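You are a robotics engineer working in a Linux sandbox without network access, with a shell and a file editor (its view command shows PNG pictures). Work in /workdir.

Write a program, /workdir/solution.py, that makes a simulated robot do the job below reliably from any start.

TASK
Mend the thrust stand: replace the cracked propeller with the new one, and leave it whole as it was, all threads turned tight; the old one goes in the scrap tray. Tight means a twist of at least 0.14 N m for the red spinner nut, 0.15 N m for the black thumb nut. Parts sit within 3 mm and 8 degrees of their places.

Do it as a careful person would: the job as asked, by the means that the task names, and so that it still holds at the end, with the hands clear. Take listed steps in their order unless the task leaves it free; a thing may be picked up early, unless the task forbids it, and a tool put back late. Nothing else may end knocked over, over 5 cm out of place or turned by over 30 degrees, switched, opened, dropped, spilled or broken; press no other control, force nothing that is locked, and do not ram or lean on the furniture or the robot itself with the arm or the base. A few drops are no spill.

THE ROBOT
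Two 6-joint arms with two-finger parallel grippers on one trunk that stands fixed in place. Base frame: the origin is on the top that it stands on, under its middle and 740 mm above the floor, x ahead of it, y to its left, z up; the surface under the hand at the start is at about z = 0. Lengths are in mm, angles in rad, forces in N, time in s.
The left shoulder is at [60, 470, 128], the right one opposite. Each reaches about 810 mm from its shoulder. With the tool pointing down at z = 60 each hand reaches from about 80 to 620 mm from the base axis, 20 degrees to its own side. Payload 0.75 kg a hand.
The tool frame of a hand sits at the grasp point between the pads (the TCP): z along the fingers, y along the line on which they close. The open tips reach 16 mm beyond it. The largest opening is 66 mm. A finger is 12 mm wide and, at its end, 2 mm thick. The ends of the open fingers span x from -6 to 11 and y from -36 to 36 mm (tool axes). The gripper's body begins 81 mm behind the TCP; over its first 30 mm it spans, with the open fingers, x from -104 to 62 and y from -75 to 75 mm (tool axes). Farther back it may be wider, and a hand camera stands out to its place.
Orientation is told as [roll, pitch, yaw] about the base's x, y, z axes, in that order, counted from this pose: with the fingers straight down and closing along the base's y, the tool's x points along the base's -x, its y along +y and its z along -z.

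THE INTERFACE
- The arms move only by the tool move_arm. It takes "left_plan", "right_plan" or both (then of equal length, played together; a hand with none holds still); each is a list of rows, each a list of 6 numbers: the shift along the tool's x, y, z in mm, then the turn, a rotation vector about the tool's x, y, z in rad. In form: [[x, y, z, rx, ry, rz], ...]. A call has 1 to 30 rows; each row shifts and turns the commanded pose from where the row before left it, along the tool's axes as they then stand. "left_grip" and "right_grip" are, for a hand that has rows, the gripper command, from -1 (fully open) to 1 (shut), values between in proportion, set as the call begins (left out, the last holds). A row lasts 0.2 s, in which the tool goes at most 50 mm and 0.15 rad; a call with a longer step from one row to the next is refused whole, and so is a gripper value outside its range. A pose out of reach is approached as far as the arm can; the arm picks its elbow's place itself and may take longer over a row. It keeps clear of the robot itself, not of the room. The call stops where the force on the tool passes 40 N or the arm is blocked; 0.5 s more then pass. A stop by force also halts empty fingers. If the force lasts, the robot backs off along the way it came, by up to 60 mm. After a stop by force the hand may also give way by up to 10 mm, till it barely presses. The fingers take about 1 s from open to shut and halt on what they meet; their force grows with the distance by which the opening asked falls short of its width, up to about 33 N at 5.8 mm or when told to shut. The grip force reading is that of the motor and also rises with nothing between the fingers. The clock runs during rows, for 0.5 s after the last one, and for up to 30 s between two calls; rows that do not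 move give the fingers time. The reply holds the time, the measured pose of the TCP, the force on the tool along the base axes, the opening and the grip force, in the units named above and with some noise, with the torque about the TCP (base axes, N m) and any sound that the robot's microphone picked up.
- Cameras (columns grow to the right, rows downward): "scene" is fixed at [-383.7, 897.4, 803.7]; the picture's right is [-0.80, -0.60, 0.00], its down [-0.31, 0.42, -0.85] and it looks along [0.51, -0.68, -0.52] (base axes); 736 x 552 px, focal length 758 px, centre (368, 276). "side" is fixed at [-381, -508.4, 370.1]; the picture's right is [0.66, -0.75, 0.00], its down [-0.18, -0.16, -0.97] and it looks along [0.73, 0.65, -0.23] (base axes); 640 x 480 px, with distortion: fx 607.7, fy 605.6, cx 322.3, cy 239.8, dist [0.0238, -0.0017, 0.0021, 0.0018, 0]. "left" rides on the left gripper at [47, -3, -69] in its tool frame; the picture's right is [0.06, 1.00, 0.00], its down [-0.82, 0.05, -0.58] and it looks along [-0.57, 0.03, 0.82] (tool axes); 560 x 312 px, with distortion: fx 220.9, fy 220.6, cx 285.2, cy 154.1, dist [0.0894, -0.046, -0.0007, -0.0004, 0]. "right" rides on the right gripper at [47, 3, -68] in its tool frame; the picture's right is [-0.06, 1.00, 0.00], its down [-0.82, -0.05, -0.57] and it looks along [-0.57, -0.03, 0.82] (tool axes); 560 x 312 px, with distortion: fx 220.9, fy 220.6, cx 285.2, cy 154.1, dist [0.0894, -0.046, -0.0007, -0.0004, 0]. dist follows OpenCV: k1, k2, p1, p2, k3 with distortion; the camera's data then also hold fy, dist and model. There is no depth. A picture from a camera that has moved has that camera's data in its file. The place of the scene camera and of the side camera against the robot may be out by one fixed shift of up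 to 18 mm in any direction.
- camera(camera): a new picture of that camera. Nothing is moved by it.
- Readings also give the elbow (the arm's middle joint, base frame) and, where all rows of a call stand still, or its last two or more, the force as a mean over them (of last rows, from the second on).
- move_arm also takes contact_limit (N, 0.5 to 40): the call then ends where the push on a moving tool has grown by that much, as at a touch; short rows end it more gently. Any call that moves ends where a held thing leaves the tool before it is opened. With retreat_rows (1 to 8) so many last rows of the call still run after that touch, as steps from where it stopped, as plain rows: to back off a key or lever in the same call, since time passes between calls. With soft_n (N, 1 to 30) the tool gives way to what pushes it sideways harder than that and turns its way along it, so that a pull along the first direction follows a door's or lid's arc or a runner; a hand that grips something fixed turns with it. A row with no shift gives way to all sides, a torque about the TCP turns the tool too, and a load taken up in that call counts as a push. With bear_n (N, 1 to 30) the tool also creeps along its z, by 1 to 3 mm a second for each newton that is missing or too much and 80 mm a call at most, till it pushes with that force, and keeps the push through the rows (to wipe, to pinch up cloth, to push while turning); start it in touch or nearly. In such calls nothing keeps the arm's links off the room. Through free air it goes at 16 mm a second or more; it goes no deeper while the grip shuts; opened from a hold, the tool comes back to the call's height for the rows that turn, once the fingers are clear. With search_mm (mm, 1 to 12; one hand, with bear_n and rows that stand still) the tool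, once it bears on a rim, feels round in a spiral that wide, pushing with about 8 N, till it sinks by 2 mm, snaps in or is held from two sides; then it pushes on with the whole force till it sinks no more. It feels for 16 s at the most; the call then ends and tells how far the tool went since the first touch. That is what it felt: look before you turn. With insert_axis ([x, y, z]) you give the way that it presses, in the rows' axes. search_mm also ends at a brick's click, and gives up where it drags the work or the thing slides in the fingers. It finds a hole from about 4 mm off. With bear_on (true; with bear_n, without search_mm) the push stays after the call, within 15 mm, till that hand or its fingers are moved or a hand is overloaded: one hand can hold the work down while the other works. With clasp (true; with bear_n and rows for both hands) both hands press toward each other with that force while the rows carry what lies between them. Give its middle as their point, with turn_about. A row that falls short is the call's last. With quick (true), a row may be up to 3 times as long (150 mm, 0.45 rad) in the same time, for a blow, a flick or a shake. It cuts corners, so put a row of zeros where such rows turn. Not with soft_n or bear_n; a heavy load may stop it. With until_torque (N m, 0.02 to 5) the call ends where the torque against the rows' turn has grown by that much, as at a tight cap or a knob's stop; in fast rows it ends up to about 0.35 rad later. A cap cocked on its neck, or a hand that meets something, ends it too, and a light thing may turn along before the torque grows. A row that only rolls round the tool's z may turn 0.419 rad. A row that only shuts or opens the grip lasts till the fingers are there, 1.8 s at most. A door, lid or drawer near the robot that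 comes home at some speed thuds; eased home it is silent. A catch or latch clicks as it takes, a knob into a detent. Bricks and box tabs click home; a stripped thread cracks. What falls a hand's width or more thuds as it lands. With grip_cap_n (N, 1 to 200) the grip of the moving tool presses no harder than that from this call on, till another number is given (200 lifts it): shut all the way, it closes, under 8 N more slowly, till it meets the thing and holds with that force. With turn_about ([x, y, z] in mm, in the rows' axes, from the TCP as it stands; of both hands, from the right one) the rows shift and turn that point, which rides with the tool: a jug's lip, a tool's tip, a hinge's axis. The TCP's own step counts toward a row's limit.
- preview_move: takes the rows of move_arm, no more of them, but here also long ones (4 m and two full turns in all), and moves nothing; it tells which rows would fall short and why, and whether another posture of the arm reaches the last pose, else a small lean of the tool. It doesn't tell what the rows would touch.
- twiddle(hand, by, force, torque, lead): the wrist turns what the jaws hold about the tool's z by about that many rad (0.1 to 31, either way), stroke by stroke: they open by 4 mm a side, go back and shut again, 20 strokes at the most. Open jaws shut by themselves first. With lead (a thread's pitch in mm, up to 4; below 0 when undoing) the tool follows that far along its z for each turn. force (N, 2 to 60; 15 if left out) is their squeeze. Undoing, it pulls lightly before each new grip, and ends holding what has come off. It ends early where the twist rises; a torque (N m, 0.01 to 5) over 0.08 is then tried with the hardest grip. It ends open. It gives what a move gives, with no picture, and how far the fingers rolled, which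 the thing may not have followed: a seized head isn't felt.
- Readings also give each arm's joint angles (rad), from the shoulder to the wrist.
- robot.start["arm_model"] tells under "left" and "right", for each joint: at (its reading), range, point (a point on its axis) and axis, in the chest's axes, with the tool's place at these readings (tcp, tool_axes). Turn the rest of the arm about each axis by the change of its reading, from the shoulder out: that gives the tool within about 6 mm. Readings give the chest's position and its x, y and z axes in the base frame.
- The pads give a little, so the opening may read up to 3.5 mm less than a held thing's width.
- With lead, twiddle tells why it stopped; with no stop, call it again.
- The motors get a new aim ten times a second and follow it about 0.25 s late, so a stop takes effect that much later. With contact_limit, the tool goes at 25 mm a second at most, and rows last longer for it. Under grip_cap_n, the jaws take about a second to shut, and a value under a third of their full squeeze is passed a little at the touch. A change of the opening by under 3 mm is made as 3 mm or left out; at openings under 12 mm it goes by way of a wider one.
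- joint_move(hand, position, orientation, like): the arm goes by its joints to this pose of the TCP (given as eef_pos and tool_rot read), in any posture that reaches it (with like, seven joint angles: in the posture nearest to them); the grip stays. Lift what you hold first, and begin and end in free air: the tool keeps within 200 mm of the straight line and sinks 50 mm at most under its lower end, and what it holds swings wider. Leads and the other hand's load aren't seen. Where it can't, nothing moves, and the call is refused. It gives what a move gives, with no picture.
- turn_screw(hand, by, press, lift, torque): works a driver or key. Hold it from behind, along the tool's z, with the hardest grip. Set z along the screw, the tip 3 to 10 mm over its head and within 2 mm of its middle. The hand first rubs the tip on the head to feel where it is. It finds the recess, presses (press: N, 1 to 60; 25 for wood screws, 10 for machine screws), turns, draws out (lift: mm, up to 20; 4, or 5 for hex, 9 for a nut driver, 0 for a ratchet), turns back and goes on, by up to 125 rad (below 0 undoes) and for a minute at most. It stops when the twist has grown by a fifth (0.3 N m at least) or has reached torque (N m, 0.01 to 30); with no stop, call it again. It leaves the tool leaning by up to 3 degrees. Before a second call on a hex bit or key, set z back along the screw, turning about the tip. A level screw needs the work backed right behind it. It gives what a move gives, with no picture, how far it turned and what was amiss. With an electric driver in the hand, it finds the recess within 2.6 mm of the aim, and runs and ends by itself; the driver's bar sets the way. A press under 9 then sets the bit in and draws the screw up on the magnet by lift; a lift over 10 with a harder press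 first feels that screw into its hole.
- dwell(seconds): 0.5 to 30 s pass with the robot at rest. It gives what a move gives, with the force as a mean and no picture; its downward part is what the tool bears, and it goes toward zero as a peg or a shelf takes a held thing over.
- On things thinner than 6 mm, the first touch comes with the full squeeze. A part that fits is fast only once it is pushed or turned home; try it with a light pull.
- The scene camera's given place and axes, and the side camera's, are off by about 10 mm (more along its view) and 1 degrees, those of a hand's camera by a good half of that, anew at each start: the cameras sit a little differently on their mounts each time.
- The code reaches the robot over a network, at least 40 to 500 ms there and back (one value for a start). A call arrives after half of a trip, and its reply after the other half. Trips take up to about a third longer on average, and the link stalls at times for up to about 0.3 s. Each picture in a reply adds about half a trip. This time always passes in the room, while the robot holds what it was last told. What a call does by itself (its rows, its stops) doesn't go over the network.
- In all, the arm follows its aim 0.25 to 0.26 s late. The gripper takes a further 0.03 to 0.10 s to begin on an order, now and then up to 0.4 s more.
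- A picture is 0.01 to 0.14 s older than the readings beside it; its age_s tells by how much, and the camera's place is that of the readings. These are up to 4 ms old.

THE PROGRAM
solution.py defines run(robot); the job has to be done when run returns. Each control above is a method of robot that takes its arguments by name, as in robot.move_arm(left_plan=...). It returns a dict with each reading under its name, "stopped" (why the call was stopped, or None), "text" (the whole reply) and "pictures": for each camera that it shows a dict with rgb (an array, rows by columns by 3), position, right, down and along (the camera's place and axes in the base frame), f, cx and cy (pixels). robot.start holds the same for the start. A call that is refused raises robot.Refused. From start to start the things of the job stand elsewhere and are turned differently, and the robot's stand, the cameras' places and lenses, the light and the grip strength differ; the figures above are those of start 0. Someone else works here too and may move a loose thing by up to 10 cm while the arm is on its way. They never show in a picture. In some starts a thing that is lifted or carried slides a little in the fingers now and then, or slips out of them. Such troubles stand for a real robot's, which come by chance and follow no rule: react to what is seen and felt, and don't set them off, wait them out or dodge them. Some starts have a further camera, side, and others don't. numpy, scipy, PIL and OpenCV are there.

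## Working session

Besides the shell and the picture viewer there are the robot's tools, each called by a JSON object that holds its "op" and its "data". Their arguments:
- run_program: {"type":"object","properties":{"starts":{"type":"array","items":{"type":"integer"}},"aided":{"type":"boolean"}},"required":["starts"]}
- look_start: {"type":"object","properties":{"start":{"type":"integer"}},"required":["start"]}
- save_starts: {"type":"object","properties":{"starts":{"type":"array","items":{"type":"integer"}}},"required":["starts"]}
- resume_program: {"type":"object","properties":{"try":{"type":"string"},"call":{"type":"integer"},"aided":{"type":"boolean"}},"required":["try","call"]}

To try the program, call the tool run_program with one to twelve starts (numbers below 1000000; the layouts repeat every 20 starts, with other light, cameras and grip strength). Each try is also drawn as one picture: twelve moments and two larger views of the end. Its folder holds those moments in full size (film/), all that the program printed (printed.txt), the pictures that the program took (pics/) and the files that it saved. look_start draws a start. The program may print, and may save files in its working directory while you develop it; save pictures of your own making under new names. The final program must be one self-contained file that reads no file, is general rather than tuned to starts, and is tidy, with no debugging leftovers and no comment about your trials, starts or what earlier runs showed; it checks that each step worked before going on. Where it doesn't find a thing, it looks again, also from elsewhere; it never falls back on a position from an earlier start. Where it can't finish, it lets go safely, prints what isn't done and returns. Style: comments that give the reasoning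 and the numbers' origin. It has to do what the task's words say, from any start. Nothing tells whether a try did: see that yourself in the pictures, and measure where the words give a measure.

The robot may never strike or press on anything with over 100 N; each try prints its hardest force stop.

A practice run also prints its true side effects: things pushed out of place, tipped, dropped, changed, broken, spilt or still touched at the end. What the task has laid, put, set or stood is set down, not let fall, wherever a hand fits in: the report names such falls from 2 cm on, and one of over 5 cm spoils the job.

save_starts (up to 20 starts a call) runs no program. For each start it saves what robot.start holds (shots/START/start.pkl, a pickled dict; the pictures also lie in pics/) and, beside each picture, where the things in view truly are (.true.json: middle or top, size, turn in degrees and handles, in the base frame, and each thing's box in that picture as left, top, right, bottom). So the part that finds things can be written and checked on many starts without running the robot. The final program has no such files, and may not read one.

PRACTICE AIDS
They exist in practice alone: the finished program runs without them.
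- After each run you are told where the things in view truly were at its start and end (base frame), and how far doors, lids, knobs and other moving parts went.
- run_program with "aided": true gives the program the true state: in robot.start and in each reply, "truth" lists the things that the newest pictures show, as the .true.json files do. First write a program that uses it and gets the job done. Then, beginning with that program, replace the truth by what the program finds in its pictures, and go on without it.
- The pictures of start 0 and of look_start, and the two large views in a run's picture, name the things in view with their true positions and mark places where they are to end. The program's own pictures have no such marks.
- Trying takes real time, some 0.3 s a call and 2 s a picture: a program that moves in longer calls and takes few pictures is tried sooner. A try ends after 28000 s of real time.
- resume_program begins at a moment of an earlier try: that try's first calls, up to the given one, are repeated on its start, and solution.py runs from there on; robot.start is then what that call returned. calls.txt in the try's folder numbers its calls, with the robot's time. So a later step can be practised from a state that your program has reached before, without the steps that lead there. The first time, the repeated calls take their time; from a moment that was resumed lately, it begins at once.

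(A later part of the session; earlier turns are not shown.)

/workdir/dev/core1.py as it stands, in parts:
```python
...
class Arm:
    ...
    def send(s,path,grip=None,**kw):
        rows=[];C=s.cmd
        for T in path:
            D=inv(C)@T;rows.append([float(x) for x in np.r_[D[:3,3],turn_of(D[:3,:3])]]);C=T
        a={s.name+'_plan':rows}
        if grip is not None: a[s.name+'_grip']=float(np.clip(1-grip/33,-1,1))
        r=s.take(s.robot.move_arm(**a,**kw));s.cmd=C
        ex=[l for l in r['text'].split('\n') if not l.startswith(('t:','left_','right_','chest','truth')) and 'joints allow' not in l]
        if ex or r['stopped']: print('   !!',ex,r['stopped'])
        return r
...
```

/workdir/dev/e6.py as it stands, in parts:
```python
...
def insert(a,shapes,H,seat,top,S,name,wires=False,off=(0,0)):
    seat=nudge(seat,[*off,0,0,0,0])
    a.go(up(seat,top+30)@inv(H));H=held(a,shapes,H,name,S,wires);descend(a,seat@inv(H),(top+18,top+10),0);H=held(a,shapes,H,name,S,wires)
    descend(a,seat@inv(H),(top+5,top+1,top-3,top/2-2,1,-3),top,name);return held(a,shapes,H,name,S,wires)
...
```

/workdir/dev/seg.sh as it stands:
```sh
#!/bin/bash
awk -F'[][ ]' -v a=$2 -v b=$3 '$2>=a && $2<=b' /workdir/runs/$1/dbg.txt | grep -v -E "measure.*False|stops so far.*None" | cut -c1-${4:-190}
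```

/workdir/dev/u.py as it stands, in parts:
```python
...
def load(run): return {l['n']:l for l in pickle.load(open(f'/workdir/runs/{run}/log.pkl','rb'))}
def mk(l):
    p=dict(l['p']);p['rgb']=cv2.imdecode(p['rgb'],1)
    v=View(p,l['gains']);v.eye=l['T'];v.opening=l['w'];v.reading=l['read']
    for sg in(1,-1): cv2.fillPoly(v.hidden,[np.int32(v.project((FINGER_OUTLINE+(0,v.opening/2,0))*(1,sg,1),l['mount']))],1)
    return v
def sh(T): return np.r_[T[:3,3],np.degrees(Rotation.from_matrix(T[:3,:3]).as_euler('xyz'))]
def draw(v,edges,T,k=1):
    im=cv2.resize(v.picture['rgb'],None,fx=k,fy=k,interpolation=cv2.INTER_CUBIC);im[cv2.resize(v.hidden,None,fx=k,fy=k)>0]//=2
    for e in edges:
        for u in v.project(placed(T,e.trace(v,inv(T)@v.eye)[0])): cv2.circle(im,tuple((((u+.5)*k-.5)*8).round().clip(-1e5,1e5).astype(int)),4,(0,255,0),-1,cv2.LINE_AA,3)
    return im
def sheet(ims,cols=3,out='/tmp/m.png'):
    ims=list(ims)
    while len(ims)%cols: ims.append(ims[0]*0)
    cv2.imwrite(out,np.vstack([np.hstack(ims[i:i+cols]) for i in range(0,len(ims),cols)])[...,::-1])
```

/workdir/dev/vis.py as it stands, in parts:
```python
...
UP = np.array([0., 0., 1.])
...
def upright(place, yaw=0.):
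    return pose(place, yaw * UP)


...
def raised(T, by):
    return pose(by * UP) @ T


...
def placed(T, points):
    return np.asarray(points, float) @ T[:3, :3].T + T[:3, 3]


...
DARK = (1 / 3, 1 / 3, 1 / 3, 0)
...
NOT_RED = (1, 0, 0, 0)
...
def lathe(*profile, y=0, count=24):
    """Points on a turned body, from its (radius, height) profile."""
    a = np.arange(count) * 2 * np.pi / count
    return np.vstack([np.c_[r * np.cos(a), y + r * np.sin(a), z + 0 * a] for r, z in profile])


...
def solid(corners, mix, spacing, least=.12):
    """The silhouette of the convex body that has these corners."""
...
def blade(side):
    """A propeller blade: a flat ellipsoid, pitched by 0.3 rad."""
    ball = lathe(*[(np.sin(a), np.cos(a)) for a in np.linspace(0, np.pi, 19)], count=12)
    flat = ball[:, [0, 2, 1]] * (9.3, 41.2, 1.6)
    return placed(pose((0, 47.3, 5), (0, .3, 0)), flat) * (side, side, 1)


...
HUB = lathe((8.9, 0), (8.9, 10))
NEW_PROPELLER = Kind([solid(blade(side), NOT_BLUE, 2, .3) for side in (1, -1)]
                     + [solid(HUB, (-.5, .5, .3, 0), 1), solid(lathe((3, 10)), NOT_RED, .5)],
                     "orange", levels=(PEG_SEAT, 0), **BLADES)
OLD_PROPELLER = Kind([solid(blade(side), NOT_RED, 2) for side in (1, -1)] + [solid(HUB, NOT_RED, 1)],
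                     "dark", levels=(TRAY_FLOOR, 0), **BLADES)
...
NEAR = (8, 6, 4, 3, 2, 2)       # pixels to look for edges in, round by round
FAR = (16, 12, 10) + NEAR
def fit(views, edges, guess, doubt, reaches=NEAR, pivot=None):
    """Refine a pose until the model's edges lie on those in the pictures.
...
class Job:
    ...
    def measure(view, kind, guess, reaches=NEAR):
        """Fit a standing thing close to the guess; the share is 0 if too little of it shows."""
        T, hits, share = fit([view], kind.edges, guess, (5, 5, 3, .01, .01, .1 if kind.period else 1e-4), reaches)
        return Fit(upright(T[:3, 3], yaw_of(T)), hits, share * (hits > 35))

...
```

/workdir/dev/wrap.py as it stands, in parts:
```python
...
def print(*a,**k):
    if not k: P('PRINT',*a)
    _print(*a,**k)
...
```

```bash
cd /workdir/dev; sed -i "s/not l.startswith(('t:','left_','right_','chest','truth'))/not l.startswith(('t:','left_','right_','chest','truth','stops so far'))/" wrap.py; sed -i 's/grep -v "measure.\*False"/grep -v -E "measure.*False|stops so far.*None"/' seg.sh; ./seg.sh 024_start101 290 306; echo; ./seg.sh 024_start114 522 580 170 | grep -v -E "measure|fix|standfit"
```

```text
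[290 571] LANDED TRUE [315.0, -100.0] foot 76.0 yaw 113.0 tilt 0
[290 571] PRINT spinner nut: it slipped out of the fingers
[292 574]       go r [ 313.4  -99.1  129.    -0.1   -0.  -134.9] e [ 0.  -0.4 -0.4] [-0.3  0.  -0. ] F [0.8, 0.3, -2.5] w 40.0 
[292 574] == take_off spinner nut
[294 580]       go r [313.7 -99.4 139.    0.    0.    0. ] e [-0.5 -0.6  2.8] [ 0.4 -0.1 -0. ] F [0.6, 1.2, -1.0] w 40.0 
[295 580]    fix right [-0.06 -0.18  0.12] [ 0.   -0.05  0.01]
[295 580]    standfit hits 285 share 0.63
[296 583]       go r [313.7 -99.4 117.    0.    0.    0. ] e [1.5 2.1 1.2] [ 0.3 -0.3  0.3] F [-0.5, 0.1, 1.1] w 40.0 
[297 583]    fix right [0.01 0.18 0.05] [-0.04  0.05  0.04]
[297 583]    standfit hits 257 share 0.60
[298 586]       go r [313.7 -99.4 105.    0.    0.    0. ] e [-0.4  0.5  0.3] [ 0.3 -0.1 -0.3] F [0.2, 0.6, 0.8] w 40.0 
[299 587]       go r [313.7 -99.4  96.    0.    0.    0. ] e [0.9 0.8 0.4] [ 0.2 -0.1  0.2] F [-0.1, 0.3, 1.1] w 40.0 
[302 593]       go r [ 313.7  -99.4   89.     0.     0.  -111.4] e [ 0.5 -0.6 -0.6] [-0.1  0.2 -0.3] F [0.4, 0.6, 1.2] w 40.0 
[303 594]    closed spinner nut 24.8 32.3 [ 0.5  0.  17.8 -0.1  0.3 -0. ] TRUE [315.0, -100.0] foot 76.0 yaw 113.0 tilt 0
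[304 597]    !! ['stopped in row 9 (right hand): the held thing left the tool; the commanded pose is now the measured one'] stopped in row 9 (right hand): the held thing left the tool; the c
[304 597] PRINT spinner nut: it slipped out of the fingers
[306 601]       go r [ 296.9 -111.8  121.5    0.2    4.6   54.2] e [-0.8 -1.  -2.7] [-0.4  0.3 -0.5] F [0.5, 0.1, -1.2] w 40.0 
[306 601] == pick_up spinner nut

[522 834] LANDED TRUE [315.0, -375.0] foot 19.0 yaw -63.0 tilt 0
[523 836]       go r [ 314.3 -376.    51.1    0.    -0.1   94.2] e [-1.  -0.1 -0.4] [ 0.   0.1 -0.2] F [-0.3, -0.3, -1.7] w 15.6 TRUE [315.0, -376.0] foot 25.0 yaw -64.0 
[524 837]       go r [ 314.3 -376.    57.8    0.    -0.1   94.2] e [-0.3 -0.7 -0.6] [-0.3  0.1  0. ] F [-0.2, 0.2, -2.5] w 15.6 TRUE [315.0, -376.0] foot 31.0 yaw -63.0 t
[525 837]    hold new propeller [-0.1  0.  17.9  0.1 -0.  90.1] hits 34 share 0.17 world [   0.8 -274.1   39.    -0.3    0.2    4.7] TRUE [315.0, -376.0] foot 31.0 yaw -6
[525 837] == put_on new propeller
[526 839]       go r [ 314.1 -376.7  121.5    0.2    0.2   94.3] e [-1.6  0.1 -1.4] [0.1 0.2 0.2] F [-0.3, 0.3, -1.8] w 15.6 TRUE [313.0, -376.0] foot 95.0 yaw -63.0 tilt
[527 844]       go r [ 316.2 -101.3  116.9    0.    -0.1   -0.4] e [ 2.9 -1.  -3.1] [-0.9 -0.3 -0.3] F [0.5, -0.3, 0.2] w 15.6 TRUE [317.0, -101.0] foot 89.0 yaw -158.0 t
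[529 846]       go r [ 315.8 -101.3  108.9    0.    -0.1   -0.4] e [ 1.3  0.2 -1.6] [-0.3 -0.2  0.3] F [1.6, 3.6, 0.2] w 15.6 TRUE [315.0, -100.0] foot 83.0 yaw -157.0 ti
[530 846]    hold new propeller [-0.1  0.  17.9  0.1 -0.  90.1] hits 37 share 0.18 world [  1.4  -0.   89.4  -0.   -0.3 -89.8] TRUE [315.0, -100.0] foot 83.0 yaw -157.0 t
[531 847]       go r [ 315.8 -101.3  103.9    0.    -0.1   -0.4] e [0.3 0.1 0.5] [-0.   0.1  0.2] F [2.1, 3.3, 0.2] w 15.6 TRUE [314.0, -100.0] foot 80.0 yaw -157.0 tilt 
[532 849]       go r [ 315.8 -101.3   99.9    0.    -0.1   -0.4] e [ 0.8  0.  -0.3] [-0.   0.1 -0.1] F [1.4, 1.2, 1.7] w 15.6 TRUE [314.0, -100.0] foot 75.0 yaw -157.0 ti
[533 850]       go r [ 315.8 -101.3   96.4    0.    -0.1   -0.4] e [ 0.7 -0.1  0.9] [ 0.   0.1 -0.1] F [1.0, 0.7, 1.1] w 15.6 TRUE [314.0, -100.0] foot 73.0 yaw -158.0 ti
[534 851]       go r [ 315.8 -101.3   91.9    0.    -0.1   -0.4] e [ 1.1 -0.6 -0.9] [-0.2 -0.2 -0.3] F [0.9, -0.4, 1.0] w 15.6 TRUE [315.0, -101.0] foot 66.0 yaw -158.0 t
[535 852]       go r [ 315.8 -101.3   86.9    0.    -0.1   -0.4] e [ 0.9 -0.6 -0.8] [-0.3 -0.1 -0.3] F [1.3, -0.5, 0.8] w 15.6 TRUE [315.0, -101.0] foot 62.0 yaw -158.0 t
[535 852] ENTER new propeller True [  0.5  -0.7  68.2   0.1  -0.3 -90.3]
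[536 854]       go r [ 316.2 -101.3   79.9    0.    -0.1   -0.4] e [ 0.5 -0.9 -0.1] [-0.3 -0.1 -0. ] F [-0.3, 0.5, 1.3] w 15.6 TRUE [315.0, -101.0] foot 55.0 yaw -158.0 t
[538 857]       go r [ 316.3 -101.4   71.9    0.    -0.1   89.6] e [0.5 0.5 2.4] [ 0.  -0.1 -0.1] F [-0.1, -1.2, 8.6] w 15.6 TRUE [316.0, -100.0] foot 50.0 yaw -68.0 tilt
[539 857]    hold new propeller [-0.1  0.  17.9  0.1 -0.  90.1] hits 12 share 0.06 world [ 0.7  1.6 56.2  0.   0.2 -0.1] TRUE [316.0, -100.0] foot 50.0 yaw -68.0 tilt 0
[540 859]       go r [ 316.3 -101.4   67.9    0.    -0.1   89.6] e [0.6 0.6 6.2] [ 0.1 -0.1 -0.2] F [-1.2, -2.0, 13.8] w 15.6 TRUE [316.0, -100.0] foot 50.0 yaw -68.0 til
[541 860]       go r [ 316.3 -101.4   64.9    0.    -0.1   89.6] e [0.6 0.6 9.1] [ 0.3 -0.3 -0.1] F [-3.3, -3.5, 16.6] w 15.6 TRUE [316.0, -100.0] foot 50.0 yaw -68.0 til
[542 860]    hold new propeller [-0.1  0.  17.9  0.1 -0.  90.1] hits 13 share 0.06 world [ 0.8  1.8 55.9  0.2  0.1 -0.1] TRUE [316.0, -100.0] foot 50.0 yaw -68.0 tilt 0
[542 860] SLIDE False
[543 865]       go r [ 315.8 -101.3  108.9    0.    -0.1   -0.4] e [-1.  -1.7 -1.9] [-0.4  0.1 -0. ] F [-0.5, 0.2, -3.0] w 15.6 TRUE [313.0, -102.0] foot 82.0 yaw -158.0 
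[544 865]    hold new propeller [-0.1  0.  17.9  0.1 -0.  90.1] hits 38 share 0.18 world [ -1.2  -1.9  89.1  -0.2  -0.4 -90. ] TRUE [313.0, -102.0] foot 82.0 yaw -158.0 t
[545 867]       go r [ 315.8 -101.3  103.9    0.    -0.1   -0.4] e [-0.3 -0.2 -0.4] [-0.2  0.2 -0.1] F [-1.1, -0.8, 0.9] w 15.6 TRUE [313.0, -100.0] foot 78.0 yaw -158.0 
[546 868]       go r [ 315.8 -101.3   99.9    0.    -0.1   -0.4] e [0.9 0.9 1.3] [ 0.1  0.  -0.1] F [-0.3, 0.6, 1.7] w 15.6 TRUE [314.0, -99.0] foot 76.0 yaw -158.0 tilt 
[547 869]       go r [ 315.8 -101.3   96.4    0.    -0.1   -0.4] e [ 0.8 -0.5 -0.5] [-0.2 -0.1 -0. ] F [-0.3, -0.5, 0.9] w 15.6 TRUE [314.0, -100.0] foot 71.0 yaw -158.0 
[548 871]       go r [ 315.8 -101.3   91.9    0.    -0.1   -0.4] e [1.  0.2 0.8] [-0.2 -0.1 -0. ] F [0.3, -1.0, 0.9] w 15.6 TRUE [315.0, -100.0] foot 68.0 yaw -158.0 tilt
[549 872]       go r [ 315.8 -101.3   86.9    0.    -0.1   -0.4] e [1.4 0.6 0.6] [-0.2 -0.1 -0.1] F [-0.3, 0.2, 2.7] w 15.6 TRUE [315.0, -99.0] foot 63.0 yaw -158.0 tilt 
[549 872] ENTER new propeller True [  1.1   0.5  69.6   0.1  -0.2 -90.1]
[550 873]       go r [ 316.2 -101.3   79.9    0.    -0.1   -0.4] e [1.  0.3 0.7] [-0.  -0.2 -0. ] F [-0.2, 0.4, 0.4] w 15.6 TRUE [315.0, -100.0] foot 56.0 yaw -158.0 tilt
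[552 876]       go r [ 316.3 -101.4   71.9    0.    -0.1   89.6] e [0.7 0.6 2.3] [ 0.  -0.1 -0.2] F [0.9, 0.5, 6.4] w 15.6 TRUE [315.0, -100.0] foot 50.0 yaw -68.0 tilt 0
[553 876]    hold new propeller [-0.1  0.  17.9  0.1 -0.  90.1] hits 12 share 0.06 world [ 0.5  1.6 55.9  0.1  0.2 -0.1] TRUE [315.0, -100.0] foot 50.0 yaw -68.0 tilt 0
[554 878]       go r [ 316.3 -101.4   67.9    0.    -0.1   89.6] e [0.9 0.7 6.2] [ 0.1 -0.2 -0.2] F [-1.7, -3.0, 12.7] w 15.6 TRUE [316.0, -99.0] foot 50.0 yaw -68.0 tilt
[555 880]       go r [ 316.3 -101.4   64.9    0.    -0.1   89.6] e [0.9 0.7 9.2] [ 0.2 -0.2 -0.1] F [-4.0, -4.9, 17.0] w 15.6 TRUE [316.0, -99.0] foot 50.0 yaw -68.0 tilt
[556 880]    hold new propeller [-0.1  0.  17.9  0.1 -0.  90.1] hits 12 share 0.06 world [ 0.6  1.9 55.9  0.2  0.  -0. ] TRUE [316.0, -99.0] foot 50.0 yaw -68.0 tilt 0
[556 880] SLIDE False
[557 884]       go r [ 314.7 -101.3  108.9    0.    -0.1   -0.4] e [-1.1 -0.8 -1.4] [-0.2 -0.  -0.1] F [0.4, 0.2, -2.1] w 15.6 TRUE [312.0, -101.0] foot 83.0 yaw -158.0 t
[558 884]    hold new propeller [-0.1  0.  17.9  0.1 -0.  90.1] hits 37 share 0.18 world [ -2.   -1.   89.6  -0.   -0.2 -90. ] TRUE [312.0, -101.0] foot 83.0 yaw -158.0 t
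[559 886]       go r [ 314.7 -101.3  103.9    0.    -0.1   -0.4] e [-0.1  0.9  2. ] [ 0.1 -0.1 -0.1] F [-0.6, 0.3, 0.8] w 15.6 TRUE [312.0, -99.0] foot 81.0 yaw -158.0 ti
[560 888]       go r [ 314.7 -101.3   99.9    0.    -0.1   -0.4] e [1.1 1.2 1.5] [ 0.3 -0.2 -0.1] F [-0.2, 1.8, 2.1] w 15.6 TRUE [314.0, -99.0] foot 77.0 yaw -158.0 tilt 
[561 889]       go r [ 314.7 -101.3   96.4    0.    -0.1   -0.4] e [1.1 1.1 4.9] [ 0.5 -0.4 -0.1] F [-0.5, -0.5, 11.3] w 15.6 TRUE [314.0, -98.0] foot 77.0 yaw -158.0 til
[562 890]       go r [ 314.7 -101.3   91.9    0.    -0.1   -0.4] e [1.3 1.4 9.3] [ 0.8 -0.6 -0.1] F [-2.1, -1.7, 14.5] w 15.6 TRUE [314.0, -98.0] foot 76.0 yaw -158.0 til
[563 892]       go r [ 314.7 -101.3   86.9    0.    -0.1   -0.4] e [ 1.6  1.8 14.3] [ 1.1 -0.8 -0.1] F [-3.2, -4.3, 17.6] w 15.6 TRUE [314.0, -98.0] foot 76.0 yaw -158.0 
[563 892] ENTER new propeller False [  0.3   2.2  83.3   0.8   1.1 -90.1]
[564 894]       go r [ 316.4 -102.2  108.9    0.    -0.1   -0.4] e [ 0.  -2.1 -2.9] [-0.1  0.2  0.2] F [-2.1, -2.2, -0.5] w 15.6 TRUE [314.0, -103.0] foot 81.0 yaw -157.0
[565 894]    hold new propeller [-0.1  0.  17.9  0.1 -0.  90.1] hits 38 share 0.18 world [  0.4  -3.   88.   -0.3  -0.  -89.8] TRUE [314.0, -103.0] foot 81.0 yaw -157.0 t
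[566 895]       go r [ 316.4 -102.2  103.9    0.    -0.1   -0.4] e [ 0.5 -0.6  0.6] [-0.  -0.  -0.3] F [-1.7, -2.0, -0.2] w 15.6 TRUE [315.0, -101.0] foot 80.0 yaw -158.0
[567 897]       go r [ 316.4 -102.2   99.9    0.    -0.1   -0.4] e [0.8 1.1 1.3] [ 0.2 -0.1  0. ] F [0.5, 1.1, 1.6] w 15.6 TRUE [315.0, -100.0] foot 77.0 yaw -158.0 tilt 
[568 898]       go r [ 316.4 -102.2   96.4    0.    -0.1   -0.4] e [0.6 1.2 1.3] [ 0.1 -0.   0.1] F [0.2, 0.4, 1.3] w 15.6 TRUE [315.0, -100.0] foot 73.0 yaw -157.0 tilt 
[569 899]       go r [ 316.4 -102.2   91.9    0.    -0.1   -0.4] e [0.4 0.5 0.7] [0.  0.1 0. ] F [1.4, 0.2, 1.0] w 15.6 TRUE [314.0, -100.0] foot 68.0 yaw -158.0 tilt 1
[570 901]       go r [ 316.4 -102.2   86.9    0.    -0.1   -0.4] e [0.8 1.3 0.4] [ 0.   0.1 -0.3] F [0.2, 0.3, 1.0] w 15.6 TRUE [315.0, -100.0] foot 63.0 yaw -158.0 tilt 
[570 901] ENTER new propeller True [  0.9   0.4  69.4  -0.1   0.  -90.3]
[571 902]       go r [ 316.2 -101.3   79.9    0.    -0.1   -0.4] e [ 0.7  0.3 -1.1] [ 0.  -0.2  0.1] F [-0.3, 0.6, 1.0] w 15.6 TRUE [315.0, -99.0] foot 54.0 yaw -158.0 ti
[573 905]       go r [ 316.3 -101.4   71.9    0.    -0.1   89.6] e [0.3 1.  2.1] [ 0.  -0.2  0.2] F [0.3, 0.0, 8.4] w 15.6 TRUE [315.0, -99.0] foot 50.0 yaw -67.0 tilt 1
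[574 905]    hold new propeller [-0.1  0.  17.9  0.1 -0.  90.1] hits 10 share 0.05 world [ 0.1  1.9 55.8  0.   0.   0.3] TRUE [315.0, -99.0] foot 50.0 yaw -67.0 tilt 1
[575 907]       go r [ 316.3 -101.4   67.9    0.    -0.1   89.6] e [0.4 1.  6. ] [ 0.  -0.2  0.2] F [-1.0, -2.0, 10.1] w 15.6 TRUE [315.0, -99.0] foot 50.0 yaw -67.0 tilt
[576 908]       go r [ 316.3 -101.4   64.9    0.    -0.1   89.6] e [0.6 1.  8.9] [ 0.2 -0.3  0.2] F [-3.3, -3.4, 15.1] w 15.6 TRUE [315.0, -99.0] foot 50.0 yaw -67.0 tilt
[577 908]    hold new propeller [-0.1  0.  17.9  0.1 -0.  90.1] hits 10 share 0.05 world [ 0.4  2.  55.7  0.1  0.   0.2] TRUE [315.0, -99.0] foot 50.0 yaw -67.0 tilt 0
[577 908] SLIDE False
[578 913]       go r [ 316.4 -100.3  108.9    0.    -0.1   -0.4] e [-1.3 -0.2 -0.4] [-0.   0.3 -0. ] F [-0.2, -0.3, -2.4] w 15.6 TRUE [313.0, -99.0] foot 84.0 yaw -158.0 
[579 913]    hold new propeller [-0.1  0.  17.9  0.1 -0.  90.1] hits 36 share 0.17 world [ -0.8   0.8  90.6  -0.4  -0.  -90. ] TRUE [313.0, -99.0] foot 84.0 yaw -158.0 ti
[580 915]       go r [ 316.4 -100.3  103.9    0.    -0.1   -0.4] e [0.8 0.9 1. ] [ 0.3 -0.2  0.1] F [-0.7, 0.7, 1.0] w 15.6 TRUE [315.0, -98.0] foot 81.0 yaw -158.0 tilt 
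```

```bash
cd /workdir/dev; cat u.py; grep -h "hold new" ../runs/023_start6[025]/dbg.txt | cut -c1-150
```

```text
"helpers for new-style logs"
from vis import *
import pickle,json,time,sys
np.set_printoptions(precision=2,suppress=True,linewidth=170)
def load(run): return {l['n']:l for l in pickle.load(open(f'/workdir/runs/{run}/log.pkl','rb'))}
def mk(l):
    p=dict(l['p']);p['rgb']=cv2.imdecode(p['rgb'],1)
    v=View(p,l['gains']);v.eye=l['T'];v.opening=l['w'];v.reading=l['read']
    for sg in(1,-1): cv2.fillPoly(v.hidden,[np.int32(v.project((FINGER_OUTLINE+(0,v.opening/2,0))*(1,sg,1),l['mount']))],1)
    return v
def sh(T): return np.r_[T[:3,3],np.degrees(Rotation.from_matrix(T[:3,:3]).as_euler('xyz'))]
def draw(v,edges,T,k=1):
    im=cv2.resize(v.picture['rgb'],None,fx=k,fy=k,interpolation=cv2.INTER_CUBIC);im[cv2.resize(v.hidden,None,fx=k,fy=k)>0]//=2
    for e in edges:
        for u in v.project(placed(T,e.trace(v,inv(T)@v.eye)[0])): cv2.circle(im,tuple((((u+.5)*k-.5)*8).round().clip(-1e5,1e5).astype(int)),4,(0,255,0),-1,cv2.LINE_AA,3)
    return im
def sheet(ims,cols=3,out='/tmp/m.png'):
    ims=list(ims)
    while len(ims)%cols: ims.append(ims[0]*0)
    cv2.imwrite(out,np.vstack([np.hstack(ims[i:i+cols]) for i in range(0,len(ims),cols)])[...,::-1])
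[405 634]    hold new propeller [-0.3 -0.  17.6  0.6  0.2 90.1] hits 108 share 0.53 world [   0.7 -278.1   38.4   -0.6    0.3    3.6] 
[410 642]    hold new propeller [-0.4 -0.  17.6  0.6  0.3 90.1] hits 121 share 0.59 world [ -0.1   0.7  88.8   0.   -0.4 -90. ] 
[419 652]    hold new propeller [ 0.2 -0.1 17.4  0.5  0.5 89.9] hits 78 share 0.38 world [ 1.9 -1.2 54.  -0.4  0.4  0.3] 
[422 655]    hold new propeller [ 0.1 -0.1 17.2  0.7  0.5 90. ] hits 78 share 0.38 world [ 2.1 -1.  51.3 -0.1 -0.1 -0.1] 
[368 636]    hold new propeller [ 0.6 -0.1 17.   1.  -0.  90. ] hits 124 share 0.60 world [  -3.4 -276.8   39.3   -0.8    0.4    5. ] 
[373 645]    hold new propeller [ 0.9 -0.1 16.6  1.2  0.2 90.1] hits 131 share 0.63 world [  0.5   0.2  91.7  -0.3  -0.  -89.9] 
[382 656]    hold new propeller [ 1.  -0.1 16.5  1.3  0.6 90.1] hits 101 share 0.49 world [-0.3  0.1 54.6 -0.5  0.3 -0. ] 
[385 660]    hold new propeller [ 1.1 -0.1 16.4  1.4  0.6 90.1] hits 98 share 0.47 world [-0.1 -0.1 51.2 -0.3 -0.2  0.2] 
[372 698]    hold new propeller [-0.1 -0.1 16.6  0.7  0.  89.9] hits 117 share 0.57 world [   0.2 -276.4   38.2   -0.2   -0.2    3.9] 
[377 708]    hold new propeller [-0.1 -0.1 16.5  0.9 -0.  89.9] hits 109 share 0.54 world [  0.1   0.3  92.    0.   -0.3 -90. ] 
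[386 720]    hold new propeller [-0.1 -0.1 16.5  0.9 -0.  89.9] hits 53 share 0.26 world [ 1.7 -0.5 53.2 -0.2 -0.   0.4] 
[389 724]    hold new propeller [-0.1 -0.1 16.5  0.9 -0.  89.9] hits 50 share 0.25 world [ 1.6 -0.3 51.1  0.  -0.2  0.1] 
```

```bash
cd /workdir/dev; ./seg.sh 024_start114 448 476 190 | grep -v -E "fix|standfit"; ./seg.sh 024_start104 778 786 190 
```

```text
[448 711] LANDED TRUE [187.0, 216.0] foot 4.0 yaw -95.0 tilt 0
[448 711] PRINT cracked propeller: it slipped out of the fingers
[450 715]       go l [ 215.4  223.4  121.5    0.4  -24.3 -102.6] e [-2.4  2.1 -1. ] [-0.   0.2 -0. ] F [0.3, -0.7, -2.2] w 40.0 
[450 715] == pick_up cracked propeller
[451 720]       go l [194.7 218.9 115.    0.    0.    0. ] e [ 0.5 -0.4 -0.4] [ 0.4 -0.  -0.1] F [-1.4, 3.0, -0.2] w 66.0 
[452 720]    measure [192.5 215.4   4.9   0.1   0.   -5.5] hits 126 share 0.50
[452 720]    measure [192.4 215.1   5.1   0.1   0.   -5.6] hits 127 share 0.51
[452 720]    measure [195.1 242.4   4.   -0.    0.   -4.7] hits 25 share 0.10
[452 720]    measure [205.3 113.8   3.8   0.    0.   12.9] hits 14 share 0.06
[452 720]    measure [194.3 220.6  -1.8  -0.1  -0.1  -6. ] hits 98 share 0.39
[452 720]    measure [192.8 215.2   3.6   0.1  -0.   -5.5] hits 124 share 0.49
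[452 720]    measure [194.4 239.5   0.1  -0.    0.   -7.1] hits 37 share 0.15
[452 720]    measure [204.2 100.3  -0.5   0.    0.   18. ] hits 22 share 0.09
[452 720] found cracked propeller [192.4 215.1   5.1   0.    0.   -5.6] TRUE [187.0, 216.0] foot 4.0 yaw -95.0 tilt 0
[453 725]       go l [192.9 219.4  86.1   0.  -24.1 -95.6] e [-0.9 -1.9  1.2] [-0.4 -0.1 -0.1] F [-0.7, -0.2, 1.0] w 33.0 
[454 727]       go l [192.9 219.4  58.1   0.  -24.1 -95.6] e [ 0.4 -0.7  1.3] [-0.5  0.  -0.1] F [-0.3, -1.0, 1.1] w 33.0 
[455 727]    measure [190.  211.8   4.7   0.1  -0.  -11.3] hits 33 share 0.17
[455 727]    measure [187.4 220.6   5.8  -0.2   0.   -7.8] hits 60 share 0.34
[455 727]    confirm cracked propeller True TRUE [187.0, 216.0] foot 4.0 yaw -95.0 tilt 0
[456 729]       go l [188.  224.9  40.8   0.  -24.1 -97.8] e [ 0.3 -0.3  1.1] [-0.1 -0.2  0.2] F [0.3, -0.6, 2.1] w 33.0 
[457 729]    measure [186.8 221.2   6.5  -0.2  -0.   -7.9] hits 64 share 0.33
[457 729]    confirm cracked propeller True TRUE [187.0, 216.0] foot 4.0 yaw -95.0 tilt 0
[458 731]       go l [187.4 225.5  33.5   0.  -24.1 -97.9] e [ 0.4 -1.1  0.9] [-0.3  0.1  0.1] F [-1.4, -0.2, 1.2] w 33.0 
[459 732]       go l [187.4 225.5  27.5   0.  -24.1 -97.9] e [ 0.9 -0.6  0.7] [-0.1 -0.  -0.1] F [-0.5, -0.1, 3.3] w 32.9 
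[460 733]       go l [187.4 225.5  27.5   0.  -24.1 -97.9] e [ 0.7  0.2 -0.1] [ 0.1 -0.2  0.2] F [1.6, -1.4, 1.3] w 32.9 
[461 735] PRINT cracked propeller: the fingers did not meet it
[463 739]       go l [187.  224.8 121.5   0.2 -24.3 -98.1] e [-2.9  3.3 -3.5] [ 0.3  0.2 -0.4] F [0.2, 1.0, -2.3] w 40.6 
[463 739] == pick_up cracked propeller
[464 743]       go l [166.8 221.2 115.    0.    0.    0. ] e [ 2.2  0.8 -1.8] [ 0.4 -0.2  0.3] F [-0.8, 2.5, -0.5] w 66.0 
[465 743]    measure [191.9 208.9   5.2   0.   -0.  -16.2] hits 132 share 0.54
[465 743]    measure [194.2 214.5   4.3  -0.1  -0.  -15.8] hits 97 share 0.41
[465 743]    measure [191.9 209.    5.4   0.   -0.  -16.2] hits 132 share 0.55
[465 743]    measure [186.3 184.3   3.7  -0.    0.  -13.1] hits 40 share 0.16
[465 743]    measure [192.8 208.9   3.1   0.   -0.  -16.1] hits 129 share 0.53
[465 743]    measure [192.7 208.7   3.2   0.   -0.  -16.1] hits 128 share 0.53
[465 743]    measure [198.9 232.6  -0.4   0.    0.  -17.5] hits 48 share 0.22
[465 743]    measure [201.  109.1   0.4  -0.    0.   11.2] hits 19 share 0.11
[465 743] found cracked propeller [191.9 209.    5.4   0.    0.  -16.2] TRUE [185.0, 212.0] foot 4.0 yaw -105.0 tilt 0
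[466 749]       go l [ 193.1  213.1   86.4    0.   -24.1 -106.2] e [-0.9 -0.1  0.2] [-0.   0.3 -0.3] F [-1.3, 1.9, -0.4] w 33.0 
[467 751]       go l [ 193.1  213.1   58.4    0.   -24.1 -106.2] e [ 0.8 -2.4  1.8] [-0.2  0.2 -0.1] F [0.4, -0.4, 1.6] w 33.0 
[468 751]    measure [190.  208.7   5.7   0.   -0.  -17.6] hits 8 share 0.05
[468 751]    measure [187.5 215.4   5.7  -0.1   0.  -18.8] hits 54 share 0.30
[468 751]    confirm cracked propeller True TRUE [185.0, 212.0] foot 4.0 yaw -105.0 tilt 0
[469 753]       go l [ 188.9  219.4   40.7    0.   -24.1 -108.8] e [ 0.4 -1.4  1.8] [-0.4  0.1  0.2] F [-0.1, -1.7, 1.3] w 33.0 
[470 753]    measure [185.8 217.    5.6  -0.1   0.  -17.6] hits 55 share 0.29
[470 753]    confirm cracked propeller True TRUE [185.0, 212.0] foot 4.0 yaw -105.0 tilt 0
[471 755]       go l [ 187.1  221.1   32.6    0.   -24.1 -107.6] e [ 0.9 -0.4  0.2] [-0.  -0.2 -0.1] F [0.6, -0.1, 2.0] w 33.0 
[472 756]       go l [ 187.1  221.1   26.6    0.   -24.1 -107.6] e [ 0.6 -0.5  0.4] [ 0.  -0.1 -0.1] F [0.2, 0.4, 1.2] w 33.0 
[473 758] PRINT cracked propeller: the fingers did not meet it
[475 762]       go l [ 189.3  219.1  121.5    0.6  -24.5 -107.6] e [-1.7  2.7 -1.6] [ 0.2 -0.1 -0. ] F [-0.7, 0.0, -1.8] w 40.2 
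[475 762] == pick_up cracked propeller
[476 767]       go l [165.8 217.  115.    0.    0.    0. ] e [ 0.3  1.8 -2.3] [ 0.3 -0.2  0.1] F [-0.9, 1.6, 0.3] w 66.0 
[778 1121]       go r [ 315.4 -111.6  103.     0.     0.     0. ] e [1.1 0.1 0.3] [0.1 0.2 0. ] F [-0.3, 1.2, 1.5] w 40.2 
[781 1125]       go r [ 315.4 -111.6   96.     0.     0.  -116.2] e [2.5 0.4 0.5] [-0.1 -0.1 -0.3] F [0.3, 0.4, 1.3] w 40.2 
[782 1126]       go r [ 315.4 -111.6   96.     0.     0.  -116.2] e [ 0.7 -0.5  0.1] [0.  0.1 0.2] F [2.6, 2.9, -0.2] w 40.2 
[783 1128]    closed right thumb nut 22.6 32.9 [-0.1  0.  22.2  0.   0.  -0. ] TRUE [315.0, -112.0] foot 80.0 yaw -113.0 tilt 0
[784 1131]    !! ['stops so far: 1, the hardest at 45 N', 'stopped in row 9 (right hand): the held thing left the tool; the commanded pose is now the measured one'] stopped in row 9 (right h
[784 1131] PRINT right thumb nut: it slipped out of the fingers
[786 1135]       go r [ 309.7 -124.9  153.     0.3    2.4   68.5] e [-0.6 -1.3 -2.8] [-0.4  0.3  0. ] F [1.7, 0.0, -2.6] w 40.2 
[786 1135] == pick_up right thumb nut
```

```bash
cd /workdir/dev; export OMP_NUM_THREADS=1 OPENBLAS_NUM_THREADS=1; cat > /tmp/a.py <<'E'
import sys;sys.path.insert(0,'/workdir/dev')
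from u import *
K=pickle.load(open('/workdir/runs/024_start114/kin.pkl','rb'))
print([(k[-1],k[-2]) for k in K if k[-1] in(461,473,485,486,487)])
L=load('024_start114')
ims=[]
v=mk(L[457]);ims.append(draw(v,OLD_PROPELLER.edges,upright((186.8,221.2,6.5),np.radians(-7.9)),1.5))
v=mk(L[470]);ims.append(draw(v,OLD_PROPELLER.edges,upright((185.8,217,5.6),np.radians(-17.6)),1.5))
for n in (525,530):
    l=L[n];v=mk(l);tool=v.eye@inv(l['mount']);ims.append(draw(v,NEW_PROPELLER.edges,raised(tool@l['hold'],-6),1.5))
    for sunk,shift,re in((0,(2,2,1),NEAR),(0,(5,2,.5),FAR),(0,(.3,.3,5),NEAR),(7,(.3,.3,5),NEAR),(7,(2,2,3),NEAR)):
        f=fit([v],NEW_PROPELLER.edges,raised(tool@l['hold'],-sunk),shift+(.03,.03,.1),re,placed(tool,12*UP));print(n,sunk,shift,sh(inv(tool)@f.pose),f[1:])
sheet(ims,2)
E
python /tmp/a.py
```

```text
[(461, 2.5), (473, 2.3), (485, 33.0), (486, 16.8), (487, 16.8)]
525 0 (2, 2, 1) [ -0.06   0.    17.89 179.94   0.05 -89.92] (np.float64(0.0), np.float64(0.0))
525 0 (5, 2, 0.5) [ -0.06   0.    17.89 179.94   0.05 -89.92] (np.float64(0.0), np.float64(0.0))
525 0 (0.3, 0.3, 5) [ -0.06   0.    17.89 179.94   0.05 -89.92] (np.float64(0.0), np.float64(0.0))
525 7 (0.3, 0.3, 5) [ -0.02  -0.06  25.43 179.72   0.05 -89.95] (np.float64(33.837299124272064), np.float64(0.16346521316073462))
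525 7 (2, 2, 3) [  0.81  -0.11  24.22 179.67  -0.07 -89.94] (np.float64(37.210533984425055), np.float64(0.18151479992402467))
530 0 (2, 2, 1) [ -0.66  -0.68  17.79 179.91   0.01 -89.7 ] (np.float64(7.81188597144838), np.float64(0.03829355868357049))
530 0 (5, 2, 0.5) [  4.56  -0.04  17.94 179.84   0.   -90.  ] (np.float64(32.801165385995944), np.float64(0.16566245144442396))
530 0 (0.3, 0.3, 5) [ -0.06  -0.02  16.82 179.92   0.01 -89.9 ] (np.float64(5.832002656773819), np.float64(0.028729077126964625))
530 7 (0.3, 0.3, 5) [  0.01  -0.    25.43 179.73   0.08 -89.91] (np.float64(36.78529317609782), np.float64(0.1777067303193131))
530 7 (2, 2, 3) [  0.28  -0.04  25.01 179.7    0.01 -89.88] (np.float64(37.026469038063944), np.float64(0.1788718311017582))
```

View /tmp/m.png

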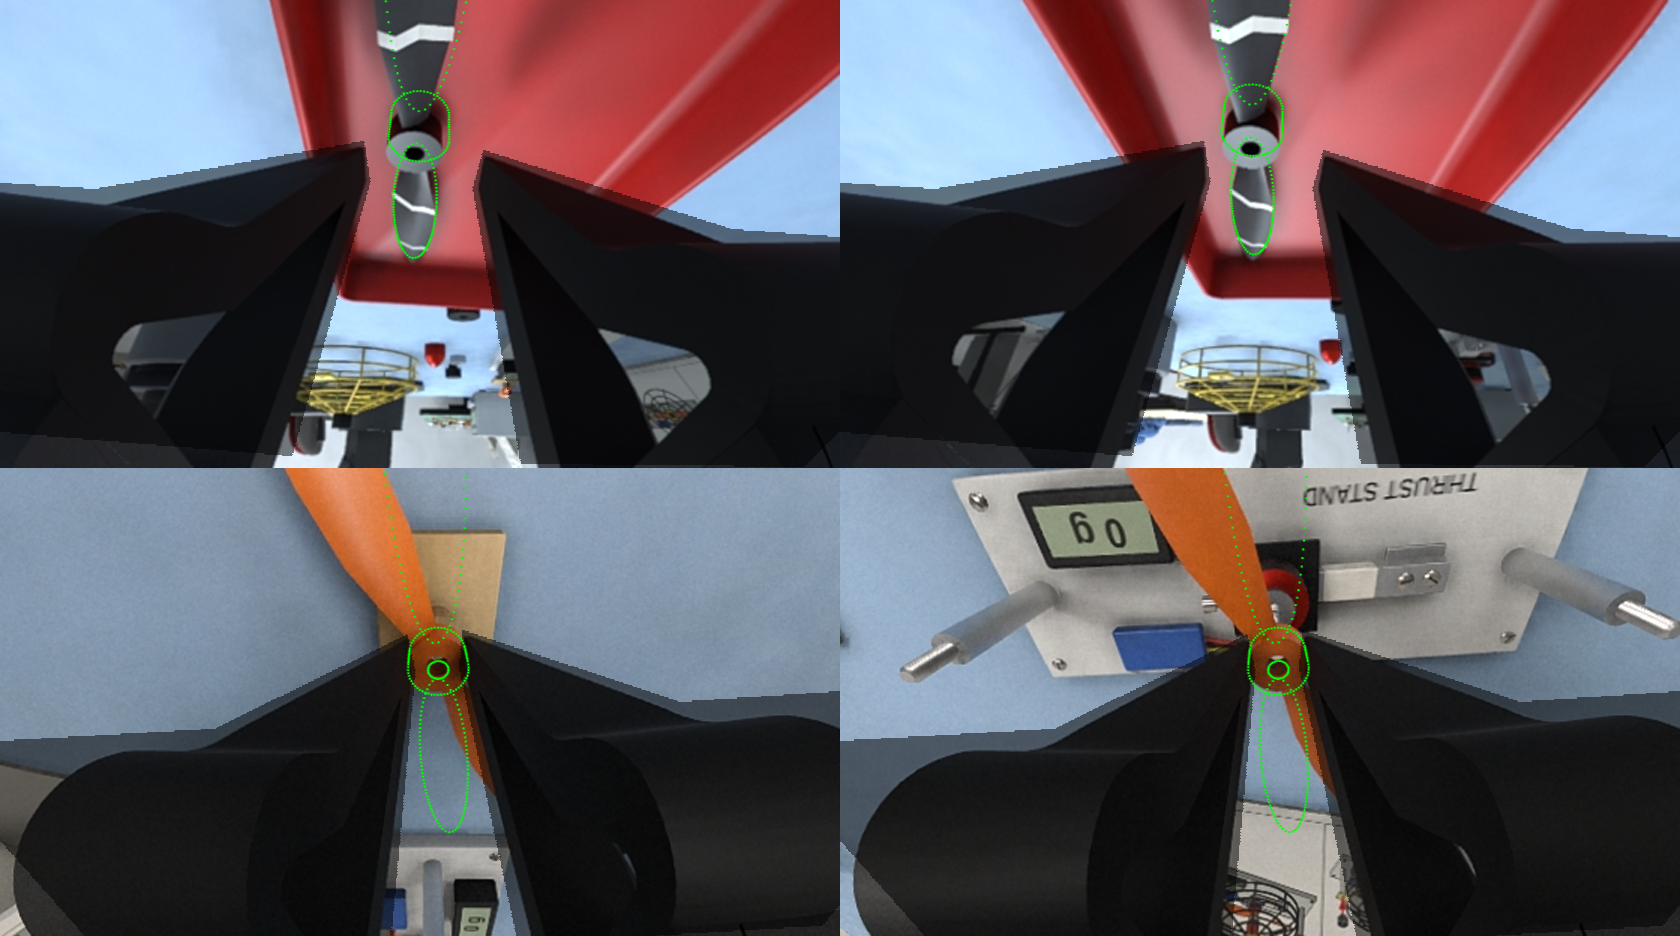

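```bash
cd /workdir/dev; export OMP_NUM_THREADS=1 OPENBLAS_NUM_THREADS=1; cat > /tmp/a.py <<'E'
import sys;sys.path.insert(0,'/workdir/dev')
from u import *
import dataclasses
L=load('024_start114')
B=[solid(blade(s),NOT_RED,2) for s in(1,-1)]
V={'now':OLD_PROPELLER.edges,
 'hole':OLD_PROPELLER.edges+[solid(lathe((3,10)),DARK,.5)],
 'mix':[solid(blade(s),(1,-.6,0,0),2,.08) for s in(1,-1)]+[solid(HUB,(1,-.6,0,0),1,.08),solid(lathe((3,10)),DARK,.5)]}
for n,g in((452,(192.5,218,4,-5)),(455,(192.4,215.1,5.1,-5.6)),(457,(187.4,220.6,5.8,-7.8)),(468,(191.9,209,5.4,-16.2)),(470,(187.5,215.4,5.7,-18.8))):
    v=mk(L[n])
    for k,e in V.items():
        K=dataclasses.replace(OLD_PROPELLER,edges=e)
        print(n,k,*[f'{sh(f.pose)[[0,1,2,5]]} {f.share:.2f}' for f in [Job.measure(v,K,upright(g[:3],np.radians(g[3])),r) for r in(NEAR,FAR)]])
for run in('023_start60','023_start62','023_start63'):
  for n,l in load(run).items():
    if l['load']=='cracked propeller':
        v=mk(l);tool=v.eye@inv(l['mount'])
        print(run,n,*[f'{k} {sh(inv(tool)@f.pose)[:3]} {f.share:.2f}' for k,e in V.items() for f in [fit([v],e,tool@l['hold'],(2,2,1,.03,.03,.1),NEAR,placed(tool,12*UP))]])
E
python /tmp/a.py
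```

```text
452 now [192.45 215.23   5.1   -5.55] 0.50 [192.45 215.23   5.11  -5.55] 0.50
452 hole [192.39 215.04   5.2   -5.56] 0.57 [192.39 215.04   5.2   -5.56] 0.57
452 mix [192.31 215.06   5.53  -5.61] 0.70 [192.31 215.06   5.55  -5.62] 0.70
455 now [189.42 214.93   4.97 -10.17] 0.19 [187.43 220.64   5.83  -7.85] 0.34
455 hole [189.35 214.93   5.01 -10.1 ] 0.16 [185.33 214.21   4.55  -6.72] 0.53
455 mix [189.15 216.19   5.52  -9.67] 0.20 [185.28 214.09   4.41  -6.7 ] 0.66
457 now [186.66 221.24   6.4   -7.75] 0.32 [186.24 221.98   6.74  -7.23] 0.27
457 hole [186.8  221.18   6.5   -7.9 ] 0.28 [184.64 213.89   4.78  -6.7 ] 0.54
457 mix [186.81 221.26   6.95  -7.87] 0.32 [184.64 213.76   4.65  -6.8 ] 0.65
468 now [189.99 208.74   5.74 -17.45] 0.00 [187.44 215.38   5.61 -18.79] 0.30
468 hole [190.13 209.04   5.57 -17.84] 0.00 [184.1  210.35   4.65 -17.23] 0.46
468 mix [190.38 209.62   5.48 -17.63] 0.00 [184.06 210.25   4.54 -17.26] 0.60
470 now [185.87 217.04   5.63 -17.61] 0.29 [185.84 216.93   5.55 -17.61] 0.29
470 hole [185.82 216.89   5.47 -17.6 ] 0.24 [183.4  210.51   4.72 -17.34] 0.46
470 mix [186.02 215.77   5.47 -18.23] 0.30 [183.31 210.32   4.5  -17.33] 0.59
023_start60 374 now [ 4.26  0.27 20.82] 0.16 hole [ 4.49 -0.   20.75] 0.31 mix [ 4.48  0.   20.71] 0.29
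023_start60 376 now [ 3.56  1.09 20.79] 0.04 hole [ 4.47 -0.05 20.72] 0.23 mix [ 4.69 -0.15 20.36] 0.61
023_start60 378 now [ 4.08  0.55 20.81] 0.14 hole [ 4.49 -0.03 20.74] 0.30 mix [ 4.68 -0.14 20.41] 0.54
023_start62 339 now [ 5.06  0.05 19.71] 0.14 hole [ 5.1   0.07 19.57] 0.28 mix [ 5.1   0.09 19.57] 0.27
023_start62 341 now [ 4.99  0.09 19.79] 0.19 hole [ 5.03  0.12 19.65] 0.33 mix [ 5.06  0.1  19.61] 0.31
023_start62 343 now [ 4.95  0.26 19.78] 0.15 hole [ 5.04  0.14 19.64] 0.27 mix [ 5.05  0.1  19.63] 0.26
023_start63 362 now [ 3.69  0.07 20.79] 0.54 hole [ 3.71  0.07 20.8 ] 0.62 mix [ 3.73  0.08 20.79] 0.56
023_start63 364 now [ 3.78  0.03 20.62] 0.43 hole [ 3.81  0.03 20.63] 0.53 mix [ 3.69  0.09 20.82] 0.46
023_start63 366 now [ 3.6   0.05 20.88] 0.31 hole [ 3.54  0.1  20.92] 0.43 mix [ 3.61  0.09 20.83] 0.44
```

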